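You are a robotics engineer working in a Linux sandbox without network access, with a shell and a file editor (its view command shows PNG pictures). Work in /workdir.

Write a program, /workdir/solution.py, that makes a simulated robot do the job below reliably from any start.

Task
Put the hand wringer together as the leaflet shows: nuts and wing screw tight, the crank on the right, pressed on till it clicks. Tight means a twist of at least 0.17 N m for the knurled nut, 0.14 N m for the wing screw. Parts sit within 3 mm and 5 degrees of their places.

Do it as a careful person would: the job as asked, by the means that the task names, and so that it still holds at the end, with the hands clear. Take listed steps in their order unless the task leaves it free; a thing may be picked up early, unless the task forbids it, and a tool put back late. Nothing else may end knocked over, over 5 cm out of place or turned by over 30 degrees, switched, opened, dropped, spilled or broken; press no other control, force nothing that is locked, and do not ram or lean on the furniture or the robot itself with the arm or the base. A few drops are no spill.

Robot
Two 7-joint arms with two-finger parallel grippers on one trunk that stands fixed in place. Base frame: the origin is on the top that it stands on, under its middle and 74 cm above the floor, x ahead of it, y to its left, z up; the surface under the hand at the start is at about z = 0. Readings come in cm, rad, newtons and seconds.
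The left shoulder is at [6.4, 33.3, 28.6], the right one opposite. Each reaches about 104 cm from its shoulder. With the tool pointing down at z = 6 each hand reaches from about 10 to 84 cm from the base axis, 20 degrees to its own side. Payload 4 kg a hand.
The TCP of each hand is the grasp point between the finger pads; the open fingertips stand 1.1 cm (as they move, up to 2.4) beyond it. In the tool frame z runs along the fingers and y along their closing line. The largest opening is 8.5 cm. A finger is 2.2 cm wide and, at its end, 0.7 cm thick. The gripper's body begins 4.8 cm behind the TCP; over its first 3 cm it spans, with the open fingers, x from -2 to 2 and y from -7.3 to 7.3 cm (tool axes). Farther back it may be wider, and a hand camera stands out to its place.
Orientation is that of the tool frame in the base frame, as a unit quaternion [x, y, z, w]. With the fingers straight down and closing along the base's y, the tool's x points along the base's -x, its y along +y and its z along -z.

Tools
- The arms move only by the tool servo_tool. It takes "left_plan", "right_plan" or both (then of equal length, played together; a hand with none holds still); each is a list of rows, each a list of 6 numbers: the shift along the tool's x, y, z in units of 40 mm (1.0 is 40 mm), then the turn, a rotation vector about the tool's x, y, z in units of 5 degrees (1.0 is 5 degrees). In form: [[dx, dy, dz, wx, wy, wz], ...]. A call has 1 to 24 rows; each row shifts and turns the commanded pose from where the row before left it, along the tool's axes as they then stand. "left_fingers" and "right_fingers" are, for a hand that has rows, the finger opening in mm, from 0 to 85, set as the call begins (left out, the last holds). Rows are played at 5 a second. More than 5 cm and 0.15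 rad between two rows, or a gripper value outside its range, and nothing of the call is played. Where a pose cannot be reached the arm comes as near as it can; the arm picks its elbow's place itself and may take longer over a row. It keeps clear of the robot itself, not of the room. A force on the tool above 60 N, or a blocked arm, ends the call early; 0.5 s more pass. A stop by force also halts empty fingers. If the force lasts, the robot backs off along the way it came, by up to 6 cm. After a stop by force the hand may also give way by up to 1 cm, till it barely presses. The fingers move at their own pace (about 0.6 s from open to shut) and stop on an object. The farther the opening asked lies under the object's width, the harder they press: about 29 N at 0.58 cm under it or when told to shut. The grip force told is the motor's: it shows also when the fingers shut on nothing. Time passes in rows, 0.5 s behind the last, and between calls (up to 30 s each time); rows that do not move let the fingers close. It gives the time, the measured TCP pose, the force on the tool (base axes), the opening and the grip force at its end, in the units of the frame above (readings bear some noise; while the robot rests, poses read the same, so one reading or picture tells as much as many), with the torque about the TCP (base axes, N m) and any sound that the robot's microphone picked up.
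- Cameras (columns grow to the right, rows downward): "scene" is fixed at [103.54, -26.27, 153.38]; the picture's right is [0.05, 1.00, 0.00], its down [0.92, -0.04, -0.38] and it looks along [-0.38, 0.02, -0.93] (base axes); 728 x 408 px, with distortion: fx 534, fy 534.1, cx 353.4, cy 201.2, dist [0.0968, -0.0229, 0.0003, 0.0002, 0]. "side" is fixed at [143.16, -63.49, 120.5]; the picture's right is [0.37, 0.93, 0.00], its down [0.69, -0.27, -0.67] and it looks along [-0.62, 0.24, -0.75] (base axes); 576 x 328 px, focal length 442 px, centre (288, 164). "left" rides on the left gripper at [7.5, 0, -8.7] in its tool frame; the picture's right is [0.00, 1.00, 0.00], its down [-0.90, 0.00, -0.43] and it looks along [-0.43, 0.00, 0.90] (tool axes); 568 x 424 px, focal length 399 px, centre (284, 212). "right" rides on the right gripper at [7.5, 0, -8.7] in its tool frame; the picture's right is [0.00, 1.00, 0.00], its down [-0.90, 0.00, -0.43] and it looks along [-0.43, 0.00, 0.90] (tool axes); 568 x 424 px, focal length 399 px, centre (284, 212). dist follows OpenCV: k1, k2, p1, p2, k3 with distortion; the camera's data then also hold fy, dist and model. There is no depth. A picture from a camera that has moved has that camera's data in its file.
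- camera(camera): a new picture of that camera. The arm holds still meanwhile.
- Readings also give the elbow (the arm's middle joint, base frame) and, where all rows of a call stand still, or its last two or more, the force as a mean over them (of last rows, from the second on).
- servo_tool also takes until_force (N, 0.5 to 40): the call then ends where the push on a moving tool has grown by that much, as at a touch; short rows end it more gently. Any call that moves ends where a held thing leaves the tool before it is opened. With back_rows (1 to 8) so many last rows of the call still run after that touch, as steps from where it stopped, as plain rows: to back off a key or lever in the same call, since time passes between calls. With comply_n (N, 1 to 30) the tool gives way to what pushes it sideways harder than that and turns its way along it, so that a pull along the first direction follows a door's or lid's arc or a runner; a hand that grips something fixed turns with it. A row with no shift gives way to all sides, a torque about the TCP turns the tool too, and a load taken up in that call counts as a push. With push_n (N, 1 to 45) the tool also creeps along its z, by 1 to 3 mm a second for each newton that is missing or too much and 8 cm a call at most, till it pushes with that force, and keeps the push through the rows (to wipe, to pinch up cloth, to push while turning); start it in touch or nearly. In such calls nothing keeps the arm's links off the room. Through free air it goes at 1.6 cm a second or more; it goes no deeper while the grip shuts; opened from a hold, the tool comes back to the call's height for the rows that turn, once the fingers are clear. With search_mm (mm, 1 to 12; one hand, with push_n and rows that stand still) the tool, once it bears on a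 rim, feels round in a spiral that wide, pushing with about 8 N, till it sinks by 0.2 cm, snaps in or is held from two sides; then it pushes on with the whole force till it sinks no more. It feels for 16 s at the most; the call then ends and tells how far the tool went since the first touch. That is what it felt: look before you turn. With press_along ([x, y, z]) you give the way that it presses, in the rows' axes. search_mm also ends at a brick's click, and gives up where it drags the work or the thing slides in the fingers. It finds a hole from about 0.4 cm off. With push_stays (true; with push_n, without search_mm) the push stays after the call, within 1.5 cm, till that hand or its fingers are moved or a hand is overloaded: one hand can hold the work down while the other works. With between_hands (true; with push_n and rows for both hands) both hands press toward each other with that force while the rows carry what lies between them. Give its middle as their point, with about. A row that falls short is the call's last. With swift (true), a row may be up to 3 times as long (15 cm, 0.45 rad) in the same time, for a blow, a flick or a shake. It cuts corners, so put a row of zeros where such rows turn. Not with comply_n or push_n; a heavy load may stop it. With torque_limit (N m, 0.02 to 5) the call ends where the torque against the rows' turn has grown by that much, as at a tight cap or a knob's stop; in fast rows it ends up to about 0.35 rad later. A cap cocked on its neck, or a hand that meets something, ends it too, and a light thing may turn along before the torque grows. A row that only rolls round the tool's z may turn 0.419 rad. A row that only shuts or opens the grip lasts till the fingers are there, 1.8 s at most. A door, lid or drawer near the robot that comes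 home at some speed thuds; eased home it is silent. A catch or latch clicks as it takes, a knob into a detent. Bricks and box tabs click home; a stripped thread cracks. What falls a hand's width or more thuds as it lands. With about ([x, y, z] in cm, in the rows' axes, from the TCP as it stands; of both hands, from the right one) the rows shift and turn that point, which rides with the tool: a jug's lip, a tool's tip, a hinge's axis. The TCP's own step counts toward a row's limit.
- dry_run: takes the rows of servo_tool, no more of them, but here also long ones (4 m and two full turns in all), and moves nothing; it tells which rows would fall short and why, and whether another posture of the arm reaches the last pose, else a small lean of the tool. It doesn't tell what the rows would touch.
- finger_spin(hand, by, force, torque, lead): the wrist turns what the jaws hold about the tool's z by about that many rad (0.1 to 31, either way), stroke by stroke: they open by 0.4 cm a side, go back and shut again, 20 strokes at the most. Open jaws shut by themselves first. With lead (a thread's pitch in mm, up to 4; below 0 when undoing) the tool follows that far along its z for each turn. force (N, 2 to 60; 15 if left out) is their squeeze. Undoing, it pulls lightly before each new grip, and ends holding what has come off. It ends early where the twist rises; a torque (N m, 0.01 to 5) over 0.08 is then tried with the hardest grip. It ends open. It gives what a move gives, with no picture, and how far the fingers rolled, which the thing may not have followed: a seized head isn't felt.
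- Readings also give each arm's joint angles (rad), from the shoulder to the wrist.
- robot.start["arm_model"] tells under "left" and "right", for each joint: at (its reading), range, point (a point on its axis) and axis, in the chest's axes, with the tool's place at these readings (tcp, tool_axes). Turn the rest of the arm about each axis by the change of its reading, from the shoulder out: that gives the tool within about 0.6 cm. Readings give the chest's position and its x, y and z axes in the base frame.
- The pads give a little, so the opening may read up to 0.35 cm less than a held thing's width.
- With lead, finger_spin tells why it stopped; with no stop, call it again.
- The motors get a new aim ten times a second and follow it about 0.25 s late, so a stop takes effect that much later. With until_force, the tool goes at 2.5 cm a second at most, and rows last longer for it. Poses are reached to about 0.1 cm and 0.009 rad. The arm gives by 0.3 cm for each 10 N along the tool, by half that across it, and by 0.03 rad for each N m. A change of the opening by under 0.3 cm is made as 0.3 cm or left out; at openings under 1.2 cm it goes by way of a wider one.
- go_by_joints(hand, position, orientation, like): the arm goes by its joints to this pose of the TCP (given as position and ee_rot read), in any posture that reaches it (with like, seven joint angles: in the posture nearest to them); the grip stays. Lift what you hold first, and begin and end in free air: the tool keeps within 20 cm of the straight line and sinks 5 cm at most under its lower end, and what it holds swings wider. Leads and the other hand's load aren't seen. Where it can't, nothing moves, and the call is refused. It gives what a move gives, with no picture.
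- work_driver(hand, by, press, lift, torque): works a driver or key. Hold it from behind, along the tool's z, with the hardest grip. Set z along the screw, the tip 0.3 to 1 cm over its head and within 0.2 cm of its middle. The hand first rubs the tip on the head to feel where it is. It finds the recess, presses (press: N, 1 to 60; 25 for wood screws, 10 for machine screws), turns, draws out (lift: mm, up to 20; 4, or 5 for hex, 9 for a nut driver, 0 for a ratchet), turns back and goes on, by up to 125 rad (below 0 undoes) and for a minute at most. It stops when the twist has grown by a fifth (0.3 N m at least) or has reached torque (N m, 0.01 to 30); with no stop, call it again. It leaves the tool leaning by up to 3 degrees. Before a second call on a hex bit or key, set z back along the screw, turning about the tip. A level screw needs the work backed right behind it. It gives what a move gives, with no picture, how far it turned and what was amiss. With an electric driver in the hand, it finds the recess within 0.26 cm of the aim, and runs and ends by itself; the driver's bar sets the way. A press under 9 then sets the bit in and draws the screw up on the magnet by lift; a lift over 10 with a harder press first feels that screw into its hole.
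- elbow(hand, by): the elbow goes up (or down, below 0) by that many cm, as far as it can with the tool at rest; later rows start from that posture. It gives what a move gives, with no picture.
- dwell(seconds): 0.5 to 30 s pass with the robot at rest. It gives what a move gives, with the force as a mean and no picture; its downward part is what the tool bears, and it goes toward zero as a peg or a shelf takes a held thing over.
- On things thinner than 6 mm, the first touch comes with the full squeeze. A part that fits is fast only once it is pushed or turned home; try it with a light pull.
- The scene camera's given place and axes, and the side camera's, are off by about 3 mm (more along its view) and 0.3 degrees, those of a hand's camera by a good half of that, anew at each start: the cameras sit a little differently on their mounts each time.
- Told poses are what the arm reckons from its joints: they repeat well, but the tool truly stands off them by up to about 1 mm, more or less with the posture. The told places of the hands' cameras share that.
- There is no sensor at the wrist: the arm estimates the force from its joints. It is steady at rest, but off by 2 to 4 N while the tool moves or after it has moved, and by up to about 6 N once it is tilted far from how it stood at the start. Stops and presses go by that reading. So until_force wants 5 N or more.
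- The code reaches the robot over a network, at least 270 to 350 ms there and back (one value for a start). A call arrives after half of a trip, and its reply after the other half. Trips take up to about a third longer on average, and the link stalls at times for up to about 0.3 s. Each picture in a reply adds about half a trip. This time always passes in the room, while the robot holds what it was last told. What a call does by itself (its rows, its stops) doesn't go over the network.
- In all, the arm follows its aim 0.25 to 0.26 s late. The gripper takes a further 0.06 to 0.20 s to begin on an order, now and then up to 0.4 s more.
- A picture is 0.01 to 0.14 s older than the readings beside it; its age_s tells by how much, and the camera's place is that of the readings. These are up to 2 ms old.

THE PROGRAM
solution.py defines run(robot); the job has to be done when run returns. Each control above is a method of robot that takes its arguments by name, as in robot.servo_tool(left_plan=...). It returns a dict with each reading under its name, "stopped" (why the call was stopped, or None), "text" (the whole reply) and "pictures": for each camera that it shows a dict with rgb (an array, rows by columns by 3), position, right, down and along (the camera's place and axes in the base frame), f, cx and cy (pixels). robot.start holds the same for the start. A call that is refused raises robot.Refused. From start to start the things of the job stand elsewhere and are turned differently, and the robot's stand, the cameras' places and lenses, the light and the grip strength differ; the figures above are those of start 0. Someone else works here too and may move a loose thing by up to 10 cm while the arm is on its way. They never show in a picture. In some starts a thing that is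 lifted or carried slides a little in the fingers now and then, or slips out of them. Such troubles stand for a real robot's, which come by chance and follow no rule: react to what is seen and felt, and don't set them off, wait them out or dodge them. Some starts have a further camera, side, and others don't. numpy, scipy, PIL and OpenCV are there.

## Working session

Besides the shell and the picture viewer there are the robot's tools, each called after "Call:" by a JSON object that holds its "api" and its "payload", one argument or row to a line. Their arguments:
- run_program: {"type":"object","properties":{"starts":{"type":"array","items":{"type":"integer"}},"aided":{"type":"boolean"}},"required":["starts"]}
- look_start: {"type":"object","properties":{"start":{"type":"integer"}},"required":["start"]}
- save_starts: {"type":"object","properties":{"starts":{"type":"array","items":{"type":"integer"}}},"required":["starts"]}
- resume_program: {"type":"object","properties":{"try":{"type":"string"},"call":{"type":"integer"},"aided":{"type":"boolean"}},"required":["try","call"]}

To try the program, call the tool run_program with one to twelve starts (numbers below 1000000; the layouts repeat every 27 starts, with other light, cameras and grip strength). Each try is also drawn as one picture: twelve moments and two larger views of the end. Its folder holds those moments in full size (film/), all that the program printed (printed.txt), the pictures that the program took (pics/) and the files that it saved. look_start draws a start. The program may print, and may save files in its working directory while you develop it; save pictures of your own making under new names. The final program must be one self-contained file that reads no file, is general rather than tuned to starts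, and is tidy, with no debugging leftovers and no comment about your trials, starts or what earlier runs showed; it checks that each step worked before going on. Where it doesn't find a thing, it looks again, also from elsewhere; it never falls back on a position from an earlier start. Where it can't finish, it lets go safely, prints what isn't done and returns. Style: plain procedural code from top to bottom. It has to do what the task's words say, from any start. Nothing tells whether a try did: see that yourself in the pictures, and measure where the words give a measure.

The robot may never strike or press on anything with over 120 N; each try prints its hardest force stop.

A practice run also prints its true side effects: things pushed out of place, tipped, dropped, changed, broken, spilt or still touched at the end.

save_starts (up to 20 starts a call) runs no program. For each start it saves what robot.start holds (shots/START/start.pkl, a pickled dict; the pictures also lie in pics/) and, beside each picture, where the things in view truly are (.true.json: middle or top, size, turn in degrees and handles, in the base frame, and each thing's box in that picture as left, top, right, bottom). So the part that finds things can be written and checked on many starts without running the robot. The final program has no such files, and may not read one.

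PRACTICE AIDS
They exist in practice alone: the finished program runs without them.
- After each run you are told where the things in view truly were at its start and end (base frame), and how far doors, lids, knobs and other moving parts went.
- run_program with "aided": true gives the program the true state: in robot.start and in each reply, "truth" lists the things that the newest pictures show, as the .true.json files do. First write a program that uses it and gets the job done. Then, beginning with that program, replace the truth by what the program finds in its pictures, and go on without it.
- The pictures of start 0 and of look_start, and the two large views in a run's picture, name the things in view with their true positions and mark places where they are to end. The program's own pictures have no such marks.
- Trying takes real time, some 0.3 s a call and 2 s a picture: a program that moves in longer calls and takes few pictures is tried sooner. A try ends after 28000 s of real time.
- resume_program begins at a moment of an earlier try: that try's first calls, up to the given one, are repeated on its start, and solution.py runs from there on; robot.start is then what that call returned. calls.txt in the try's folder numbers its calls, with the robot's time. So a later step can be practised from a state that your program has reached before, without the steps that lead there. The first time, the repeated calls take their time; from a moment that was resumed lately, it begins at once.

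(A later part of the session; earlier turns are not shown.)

```bash
cd /workdir; wc -l src/*.py; ls; ls dev
```

```text
  197 src/a_geometry.py
  156 src/b_parts.py
  218 src/c_seeing.py
  291 src/d_moving.py
  165 src/e_knowing.py
   96 src/f_planning.py
  139 src/g_handling.py
  318 src/h_fitting.py
   46 src/z_run.py
 1626 total
dev
pics
runs
shots
solution.py
src
start0
v
__pycache__
build.sh
cfg.json
dimfit.py
dv.py
fake.py
fake_more.py
fitfing.py
fitgeo.py
fk.sh
geo.pkl
geo.py
hook.py
kin.py
layouts.pkl
lg.sh
lib.py
ls.sh
map.pkl
mklay.py
models.py
montage.py
old
show.py
sub.py
t1.py
t10.py
t11.py
t2.py
t3.py
t4.py
t5.py
t6.py
t7.py
t8.py
t9.py
t_tmp.py
truth.py
vis.py
w.py
x_a.py
x_b.py
x_c.py
x_d.py
x_e.py
x_survey.py
```

```bash
cd /workdir; cat src/a_*.py src/b_*.py
```

```text
"""Puts the hand wringer together as its leaflet shows.

Lengths are in cm and angles in degrees; a pose is a 4 x 4 matrix in the robot's base frame.
The wringer's own axes: x to its right (the crank's end), y to its back, z up from the table.
"""
import itertools
import re
from functools import lru_cache
from types import SimpleNamespace as Record

import cv2
import numpy as np
from scipy.spatial import ConvexHull
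from scipy.spatial.transform import Rotation


class Stuck(Exception):
    """A step that cannot be done."""


class Mishap(Exception):
    """Something went otherwise than planned; the step can be tried again."""


# ---------------------------------------------------------------- poses

def unit(vectors):
    vectors = np.asarray(vectors, float)
    return vectors / (np.linalg.norm(vectors, axis=-1, keepdims=True) + 1e-12)


def pose(position=(0, 0, 0), rotation=np.eye(3)):
    T = np.eye(4)
    T[:3, :3], T[:3, 3] = rotation, position
    return T


def shift(x=0, y=0, z=0):
    return pose((x, y, z))


def turn(x=0, y=0, z=0):
    return pose(rotation=cv2.Rodrigues(np.radians([x, y, z]))[0])


def twist(step):
    """The pose made of a shift and a rotation vector; steps_of undoes it."""
    return shift(*step[:3]) @ turn(*step[3:])


def steps_of(T):
    return np.r_[T[:3, 3], Rotation.from_matrix(T[:3, :3]).as_rotvec(degrees=True)]


def dot(a, b):
    return (a * b).sum(-1, keepdims=True)


def inv(T):
    return pose(-T[:3, :3].T @ T[:3, 3], T[:3, :3].T)


def apply(T, points):
    return np.asarray(points, float) @ T[:3, :3].T + T[:3, 3]


def apart(A, B):
    """Distance and angle between two poses."""
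    step = steps_of(inv(A) @ B)
    return np.linalg.norm(step[:3]), np.linalg.norm(step[3:])


def bearing_of(vector):
    return np.degrees(np.arctan2(vector[1], vector[0]))


def aligned(axis):
    """The shortest turn that brings z onto the axis."""
    normal = np.cross((0, 0, 1), unit(axis))
    return turn(*unit(normal + (1e-9, 0, 0)) * np.degrees(np.arccos(np.clip(unit(axis)[2], -1, 1))))


DOWN = turn(x=180)


# ---------------------------------------------------------------- shapes: unions of convex solids

def box(xs, ys, zs):
    return np.array(list(itertools.product(xs, ys, zs)), float)


def rod(profile, x=0, y=0, sides=24):
    """An upright round solid from its (radius, height) pairs."""
    angles = (np.arange(sides) + .5) * 2 * np.pi / sides
    return np.concatenate([np.c_[x + r * np.cos(angles), y + r * np.sin(angles), np.full(sides, z)]
                           for r, z in profile])


def along_x(corners):
    return corners[:, [2, 0, 1]]


def mirrored(solids, axes='xy'):
    for axis in axes:
        solids = solids + [corners * np.where(np.arange(3) == 'xy'.index(axis), -1, 1) for corners in solids]
    return solids


def depth_in(planes, points):
    """How far the points lie outside a solid; below 0 inside."""
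    return (points @ planes[:, :3].T + planes[:, 3]).max(1)


def shape(solids, holes=(), spacing=.25):
    """The solids' planes, and points along their outer edges. holes: (x, y, z, radius), underneath if z is 0."""
    planes, edges = [], []
    for corners in solids:
        hull = ConvexHull(corners)
        planes.append(np.unique(hull.equations.round(5), axis=0))
        normals = hull.equations[:, :3]
        for face, neighbours in enumerate(hull.neighbors):
            for k, other in enumerate(neighbours):
                if other > face and normals[face] @ normals[other] < .9995:
                    a, b = corners[np.delete(hull.simplices[face], k)]
                    count = max(1, round(np.linalg.norm(b - a) / spacing))
                    edges += [(a + (b - a) * (i + .5) / count, unit(b - a), normals[face], normals[other])
                              for i in range(count)]
    points, tangents, ones, others = np.array(edges).transpose(1, 0, 2)
    cosine = (ones * others).sum(1)
    outer = np.ones(len(points), bool)
    for one, other in ((ones, others), (others, ones)):
        onward = unit(one - cosine[:, None] * other)
        for probe in (points + .03 * onward - .004 * other, points + .03 * one):
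            for solid in planes:
                outer &= depth_in(solid, probe) > 0
    edges = list(np.array(edges)[outer])
    for x, y, z, radius in holes:
        face = (0, 0, 1 if z else -1)
        edges += [(spoke * radius + (x, y, z), np.cross(spoke, face), face, face) for spoke in rod([(1, 0)], sides=12)]
    points, tangents, ones, others = np.array(edges).transpose(1, 0, 2)
    cosine = (ones * others).sum(1)
    corners = np.concatenate(solids)
    low, high = corners.min(0), corners.max(0)
    inner = np.random.default_rng(0).uniform(low, high, (12000, 3))
    inner = inner[np.min([depth_in(solid, inner) for solid in planes], 0) < -.05][:80]
    return Record(planes=planes, bounds=np.array([(s.min(0), s.max(0)) for s in solids]), corners=corners,
                  middle=(low + high) / 2, radius=np.linalg.norm(high - low) / 2, low=low, high=high,
                  points=points, tangents=tangents, ones=ones, others=others, inner=inner,
                  sharp=(cosine < .8) | (cosine > .9999))


def gap(body, others, enough=2.):
    """The least distance between a (shape, pose) and several others, told up to enough."""
    least = enough
    for other in others:
        if np.linalg.norm(apply(body[1], body[0].middle) - apply(other[1], other[0].middle)) \
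                > body[0].radius + other[0].radius + least:
            continue
        for (one, A), (two, B) in ((body, other), (other, body)):
            points = apply(inv(B) @ A, one.points)
            points = points[((points > two.low - least) & (points < two.high + least)).all(1)]
            if len(points):
                close = ((points.max(0) > two.bounds[:, 0] - least) & (points.min(0) < two.bounds[:, 1] + least))
                for k in np.flatnonzero(close.all(1)):
                    least = min(least, depth_in(two.planes[k], points).min())
    return least


def overlap(body, others):
    """The share of a body that lies inside others."""
    inside = np.zeros(len(body[0].inner), bool)
    for form, T in others:
        points = apply(inv(T) @ body[1], body[0].inner)
        for planes in form.planes if ((points > form.low) & (points < form.high)).all(1).any() else ():
            inside |= depth_in(planes, points) < 0
    return inside.mean()


def hidden(points, eye, bodies):
    """Which points the bodies hide from the eye."""
    covered = np.zeros(len(points), bool)
    for form, T in bodies:
        starts, end = apply(inv(T), points), apply(inv(T), eye)
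        lengths = np.linalg.norm(end - starts, axis=1)
        rays = (end - starts) / lengths[:, None]
        middles = form.bounds.mean(1) - end
        radii = np.linalg.norm(np.ptp(form.bounds, axis=1), axis=1) / 2
        near = (middles ** 2).sum(1) - (rays @ middles.T) ** 2 < radii ** 2
        for k in np.flatnonzero(near.any(0)):
            planes, some = form.planes[k], np.flatnonzero(near[:, k] & ~covered)
            slope = rays[some] @ planes[:, :3].T
            cut = -(starts[some] @ planes[:, :3].T + planes[:, 3] + .01) / np.where(slope == 0, 1e-9, slope)
            enters = np.where(slope < 0, cut, .08).max(1, initial=.08)
            covered[some] = enters < np.minimum(np.where(slope >= 0, cut, np.inf).min(1), lengths[some])
    return covered


# ---------------------------------------------------------------- the wringer and the robot, as shapes

POST_X, POST_TOP, STUD_Y, PIN_X, PIN_Y, PIN_TOP, ROLLER_Z = 13., 20.47, 2.25, 7.5, 6.21, 11.52, 9.75

FRAME = shape(
    [box((-15.95, 15.95), (-7.97, 7.97), (0, 4.25)), box((-15.15, 15.15), (-7.35, 7.35), (4.25, 5.48))]
    + mirrored([np.r_[box((12.03, 13.97), (1.32, 3.07), (5.4, 19.98)), box((12.03, 13.97), (1.58, 3.07), (POST_TOP,))],
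                np.r_[box((12.03, 13.97), (3.07, 4.18), (5.4,)), box((12.03, 13.97), (3.07, 3.08), (8.84,))],
                box((3.04, 4.96), (3.07, 3.42), (5.4, 6.)),
                rod([(.59, 5.4), (.59, 10.14)], PIN_X, PIN_Y),
                rod([(.29, 10.14), (.29, 11.37), (.17, PIN_TOP)], PIN_X, PIN_Y, 12),
                rod([(.72, 5.4), (.72, 5.98)], 13.5, 5.8, 6)])
    + mirrored([box((12.03, 13.97), (-1.32, 1.32), (5.4, 7.86)), box((11.18, 12.03), (-1.18, 1.18), (5.4, 6.))], 'x')
    + [rod([(.3, POST_TOP), (.3, 22.63), (.2, 22.73)], end * POST_X, end * STUD_Y, 12) for end in (1, -1)],
    spacing=.4)
LEAFLET = shape([apply(turn(x=60), box((-21, 21), (0, 30.2), (-.2, 0)))], spacing=1.)
PAN = shape([box((-10.8, 10.8), (-2.7, 2.7), (0, .2))] + mirrored([box((-10.5, 10.5), (2.69, 2.9), (0, 1.57))], 'y')
            + mirrored([box((10.79, 11), (-2.4, 2.4), (0, 1.57))], 'x')
            + mirrored([np.r_[box((10.5,), (2.69, 2.9), (0, 1.57)), box((10.79, 11), (2.4,), (0, 1.57)),
                              box((10.85,), (2.75,), (0, 1.57))]]), spacing=.3)
BEARING = shape([box((-1.45, 1.45), (-1.24, 1.24), (0, 1.4))]
                + mirrored([np.r_[box((-1.45, 1.45), (.55, 1.24), (1.4,)), box((-1.45, 1.45), (.7, 1.24), (5.65,))]], 'y')
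                + mirrored([box((1.07, 1.45), (1.24, 1.79), (0, 5.65))]), spacing=.2)
ROLLER_SOLIDS = [along_x(rod([(1.7, -11.36), (1.8, -11.26), (1.8, 11.26), (1.7, 11.36)], sides=32)),
                 along_x(rod([(.49, -14.75), (.49, 14.75)], sides=16))]
STUB_SOLIDS = [along_x(rod([(.73, 14.68), (.73, 15.)], sides=16)), along_x(rod([(.49, 15.), (.49, 16.73)], sides=16))]
SHORT_ROLLER, LONG_ROLLER = shape(ROLLER_SOLIDS, spacing=.4), shape(ROLLER_SOLIDS + STUB_SOLIDS, spacing=.4)
BLOCK = shape([box((-1.45, 1.45), (-1.24, 1.24), (0, 1.78)), rod([(.35, 1.78), (.35, 2.88), (.25, 3.)], sides=16)]
              + mirrored([box((1.07, 1.45), (1.24, 1.79), (0, 1.78))]), spacing=.2)
SPRING = shape([rod([(.72, 0), (.82, .2), (.82, 2.), (.72, 2.2)])], [(0, 0, 0, .58), (0, 0, 2.2, .58)], spacing=.2)
BAR = shape([box((-14.47, 14.47), (-1.14, 1.14), (0, .9)), box((-11.9, 11.9), (-1.66, 1.66), (0, .9)),
             rod([(.25, .9), (.25, 1.5)], sides=12)])
PAD = shape([rod([(1.18, 0), (1.18, .9), (1.06, 1.)])], [(0, 0, 0, .3)], spacing=.2)
TOP_BAR = shape([box((-9.55, 9.55), (-1.65, 1.65), (0, 1.15)), rod([(1.15, 1.15), (1.15, 2.)])]
                + mirrored([np.r_[box((9.55,), (-1.65, 1.65), (0, 1.15)), box((11.5, 14.52), (-3.09, 3.09), (0, 1.15))]], 'x'),
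                [(0, 0, 2., .43), (POST_X, STUD_Y, 1.15, .34), (-POST_X, -STUD_Y, 1.15, .34)])
NUT = shape([rod([(.85, 0), (.85, .5)]), rod([(1.14, .5), (1.23, .59), (1.23, 1.51), (1.14, 1.6)])],
            [(0, 0, 0, .33), (0, 0, 1.6, .33)], spacing=.2)
WING_SCREW = shape([rod([(.86, 0), (.86, 2.3)]), box((-2.17, 2.17), (-.53, .53), (1.06, 2.25)),
                    rod([(.4, -2.8), (.4, 0)], sides=12)], spacing=.2)
HOLDER = shape([box((-1.18, 1.18), (-1.18, 1.18), (0, 3.15))])
BOARD = shape([box((-10, 10), (-2.6, 2.6), (0, 1.1))], [(PIN_X, 0, 1.1, .34), (-PIN_X, 0, 1.1, .34)])
CRANK = shape([along_x(rod([(.98, 0), (.98, 2.61)])), box((2., 2.58), (0, 7.55), (-.6, .6)),
               along_x(rod([(.76, 2.58), (.98, 5.), (.96, 7.25), (.7, 7.5)], 6.81))], spacing=.2)
CRANK.inner = np.r_[box((.5, 1.3, 2.1), (-.5, 0, .5), (0,)), box((2.3,), np.arange(1, 6, .33), (.2,))]
CRADLE = shape([box((-10, 10), (-2.5, 2.5), (0, .4))] + mirrored([box((8.2, 9.4), (1, 2.4), (.4, 1.5))]), spacing=.5)

HANDS = ('right', 'left')
OPEN, UPPER_ARM, FOREARM, WRIST = 8.5, 42.1, 31.4, 31.
CAMERA = pose((7.5, 0, -8.7), Rotation.from_matrix([[0, -.9026, -.4304], [1, 0, 0], [0, -.4304, .9026]]).as_matrix())
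TRUNK = shape([rod([(4.6, 0), (4.6, 3), (3.4, 10)], sides=12), rod([(2.6, 10), (2.6, 90)], sides=12)], spacing=1.)
LIMB = shape([rod([(2.5, -4.6), (4.8, -2), (4.8, 14), (2.5, 16.6)], sides=10)], spacing=2.)


def tips_of(opening):
    """How far the fingertips stand beyond the TCP."""
    return np.sqrt(5.75 ** 2 - (opening / 2 - .57) ** 2) - 3.32


def finger(inner, outer, tip, half=1.1):
    angles = np.radians([0, 22.5, 45, 67.5, 90])
    outline = [(half, tip - 3.73)] + list(zip(half - .48 + .48 * np.cos(angles), tip - .48 + .48 * np.sin(angles)))
    return np.concatenate([box((-x, x), (inner, outer), (z,)) for x, z in outline])


@lru_cache(None)
def hand_shape(millimetres):
    """The gripper at this opening, with its camera and the wrist, in the tool frame."""
    y, tip = millimetres / 20, tips_of(millimetres / 10)
    pivot = tip - 4.43

    def link(half, *joints):
        return np.concatenate([along_x(rod([(.6, -half), (.6, half)], *joint, sides=8)) for joint in joints])

    return shape(mirrored([finger(y, y + .68, tip),
                           np.r_[box((-.8, .8), (y + .6,), (tip - .4,)), box((-.8, .8), (y + .6, y + 1.35), (tip - 1.6, pivot))],
                           link(1.95, (y + .75, pivot), (1.27, -7.75)),
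                           link(1.4, (y + .75, pivot), (y + 2.65, pivot - .4), (6.3, -6.2 - .62 * y), (3.1, -8.4))], 'y')
                 + [np.r_[box((-2, 2), (-2, 2), (-4.8,)), box((-2, 2), (-4.2, 4.2), (-7.8,))],
                    rod([(4.2, -7.8), (4.8, -14), (4.8, -36)], sides=12), box((-5.5, -3), (-2, 2), (-8.3, -12.2)),
                    box((3, 10), (-1.4, 1.4), (-9.4, -12)), box((8, 10), (-1.4, 1.4), (-8.2, -9.4)),
                    box((3.3, 8.2), (-4.7, 4.7), (-13.3, -17))], spacing=.5)


def hand_at(opening, T):
    return hand_shape(round(min(opening, OPEN) * 10)), T


def resting(form, **angles):
    """A shape turned so, on the table."""
    return shift(z=-apply(turn(**angles), form.corners)[:, 2].min()) @ turn(**angles)


def grips(width, place, rolls=(0, 180), slides=(0,), leans=(0, 12, -12, 24, -24, 36, -36), bite=.6, cost=0., axes=np.eye(4)):
    """Ways to hold a part for its seat: tool poses in its axes, with the fingertips bite beyond the place."""
    return [Record(width=width, cost=cost + abs(lean) / 12 + abs(slide), seats=True,
                   T=shift(*place) @ axes @ turn(z=roll) @ shift(slide) @ turn(y=lean) @ DOWN @ shift(z=bite - tips_of(width)))
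            for slide in slides for roll in rolls for lean in leans]


def tipping_grips(form, width, place, rolls=(0, 180)):
    """Ways to hold a part from all round, with the fingertips clear of each side on which it may lie."""
    holds = []
    for roll, lean in itertools.product(rolls, range(-180, 180, 15)):
        corners = apply(turn(z=-roll) @ shift(*-np.array(place)), form.corners)
        T = turn(y=lean) @ DOWN @ shift(z=.6 - tips_of(width))
        tips = apply(T, finger(0, 0, tips_of(width)))
        back = np.where(T[:3, 2] > .45, np.minimum(corners.max(0) - .18 - tips.max(0), 0),
                        np.where(T[:3, 2] < -.45, np.maximum(corners.min(0) + .18 - tips.min(0), 0), 0))
        holds.append(Record(width=width, cost=4., seats=False, T=shift(*place) @ turn(z=roll) @ pose(back) @ T))
    return holds


def kind(form, colour, holds=(), turns=2, ready=(np.eye(4),), sides=({},), mark=None):
    """turns: how often it looks the same in a turn (0: always); ready: how it is laid out at first;
    sides: how it can be set on the table; mark: what tells it apart."""
    return Record(form=form, colour=colour, holds=holds, turns=turns, ready=ready, mark=mark,
                  rests=[resting(form, **angles) for angles in sides], poses=np.array([hold.T for hold in holds]))


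def round_kind(form, colour, width, height):
    holds = grips(width, (0, 0, height), ALL_ROUND, (0, .45, -.45)) + tipping_grips(form, width, form.middle, ALL_ROUND)
    return kind(form, colour, holds, 0, sides=({}, dict(y=90)))


def slide_kind(form, colour, height, aside, middle):
    holds = (grips(2.9, (0, 0, height), ACROSS) + grips(3.58, (0, 0, aside), slides=(1, -1), cost=2)
             + tipping_grips(form, 2.9, (0, 0, middle), ACROSS) + tipping_grips(form, 3.58, (0, 0, middle)))
    return kind(form, colour, holds, sides=({}, dict(x=90), dict(y=90)))


ACROSS, ALL_ROUND = (90, 270), range(0, 360, 15)
KINDS = {
    'frame': kind(FRAME, 'green'),
    'leaflet': kind(LEAFLET, 'print', turns=1, ready=[shift(z=.6)]),
    'cradle': kind(CRADLE, 'black'),
    'holder': kind(HOLDER, 'black'),
    'top bar': kind(TOP_BAR, 'green', grips(3.3, (0, 0, .85))),
    'feed board': kind(BOARD, 'wood', grips(5.2, (0, 0, .85))),
    'long roller': kind(LONG_ROLLER, 'pale', grips(3.6, (0, 0, 0), bite=1.1), 1, [shift(z=2.2)],
                        mark=shape(STUB_SOLIDS, spacing=.1)),
    'short roller': kind(SHORT_ROLLER, 'pale', grips(3.6, (0, 0, 0), slides=(0, 1.3, -1.3), bite=1.1), ready=[shift(z=2.2)]),
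    'drip pan': kind(PAN, 'pale', grips(5.8, (0, 0, 1.))),
    'pressure bar': kind(BAR, 'pale', grips(3.35, (0, 0, .8))),
    'crank': kind(CRANK, 'green', [hold for y in (3., 3.8) for hold in grips(
        .58, (2.29, y, 0), leans=(0, 14, -14, 22, -22), bite=.35, cost=y / 3, axes=turn(x=180) @ turn(z=90))],
        1, [resting(CRANK), resting(CRANK, x=180)], (dict(x=180),)),
    'pressure block': slide_kind(BLOCK, 'red', 1.1, 1.1, .9),
    'spring': round_kind(SPRING, 'blue', 1.7, 1.6),
    'thrust pad': round_kind(PAD, 'orange', 2.35, .85),
    'knurled nut': round_kind(NUT, 'brass', 2.46, 1.1),
    'bearing block': slide_kind(BEARING, 'black', 4.95, 4.5, 2.8),
    'wing screw': kind(WING_SCREW, 'black', grips(1.72, (0, 0, 1.5))
                       + grips(4.4, (0, 0, 1.7), ACROSS, leans=range(-48, 49, 12), cost=1), 2, [shift(z=3.15)], (dict(x=90),)),
}
PAIRS = ('feed board', 'pressure block', 'spring', 'knurled nut', 'bearing block')
```

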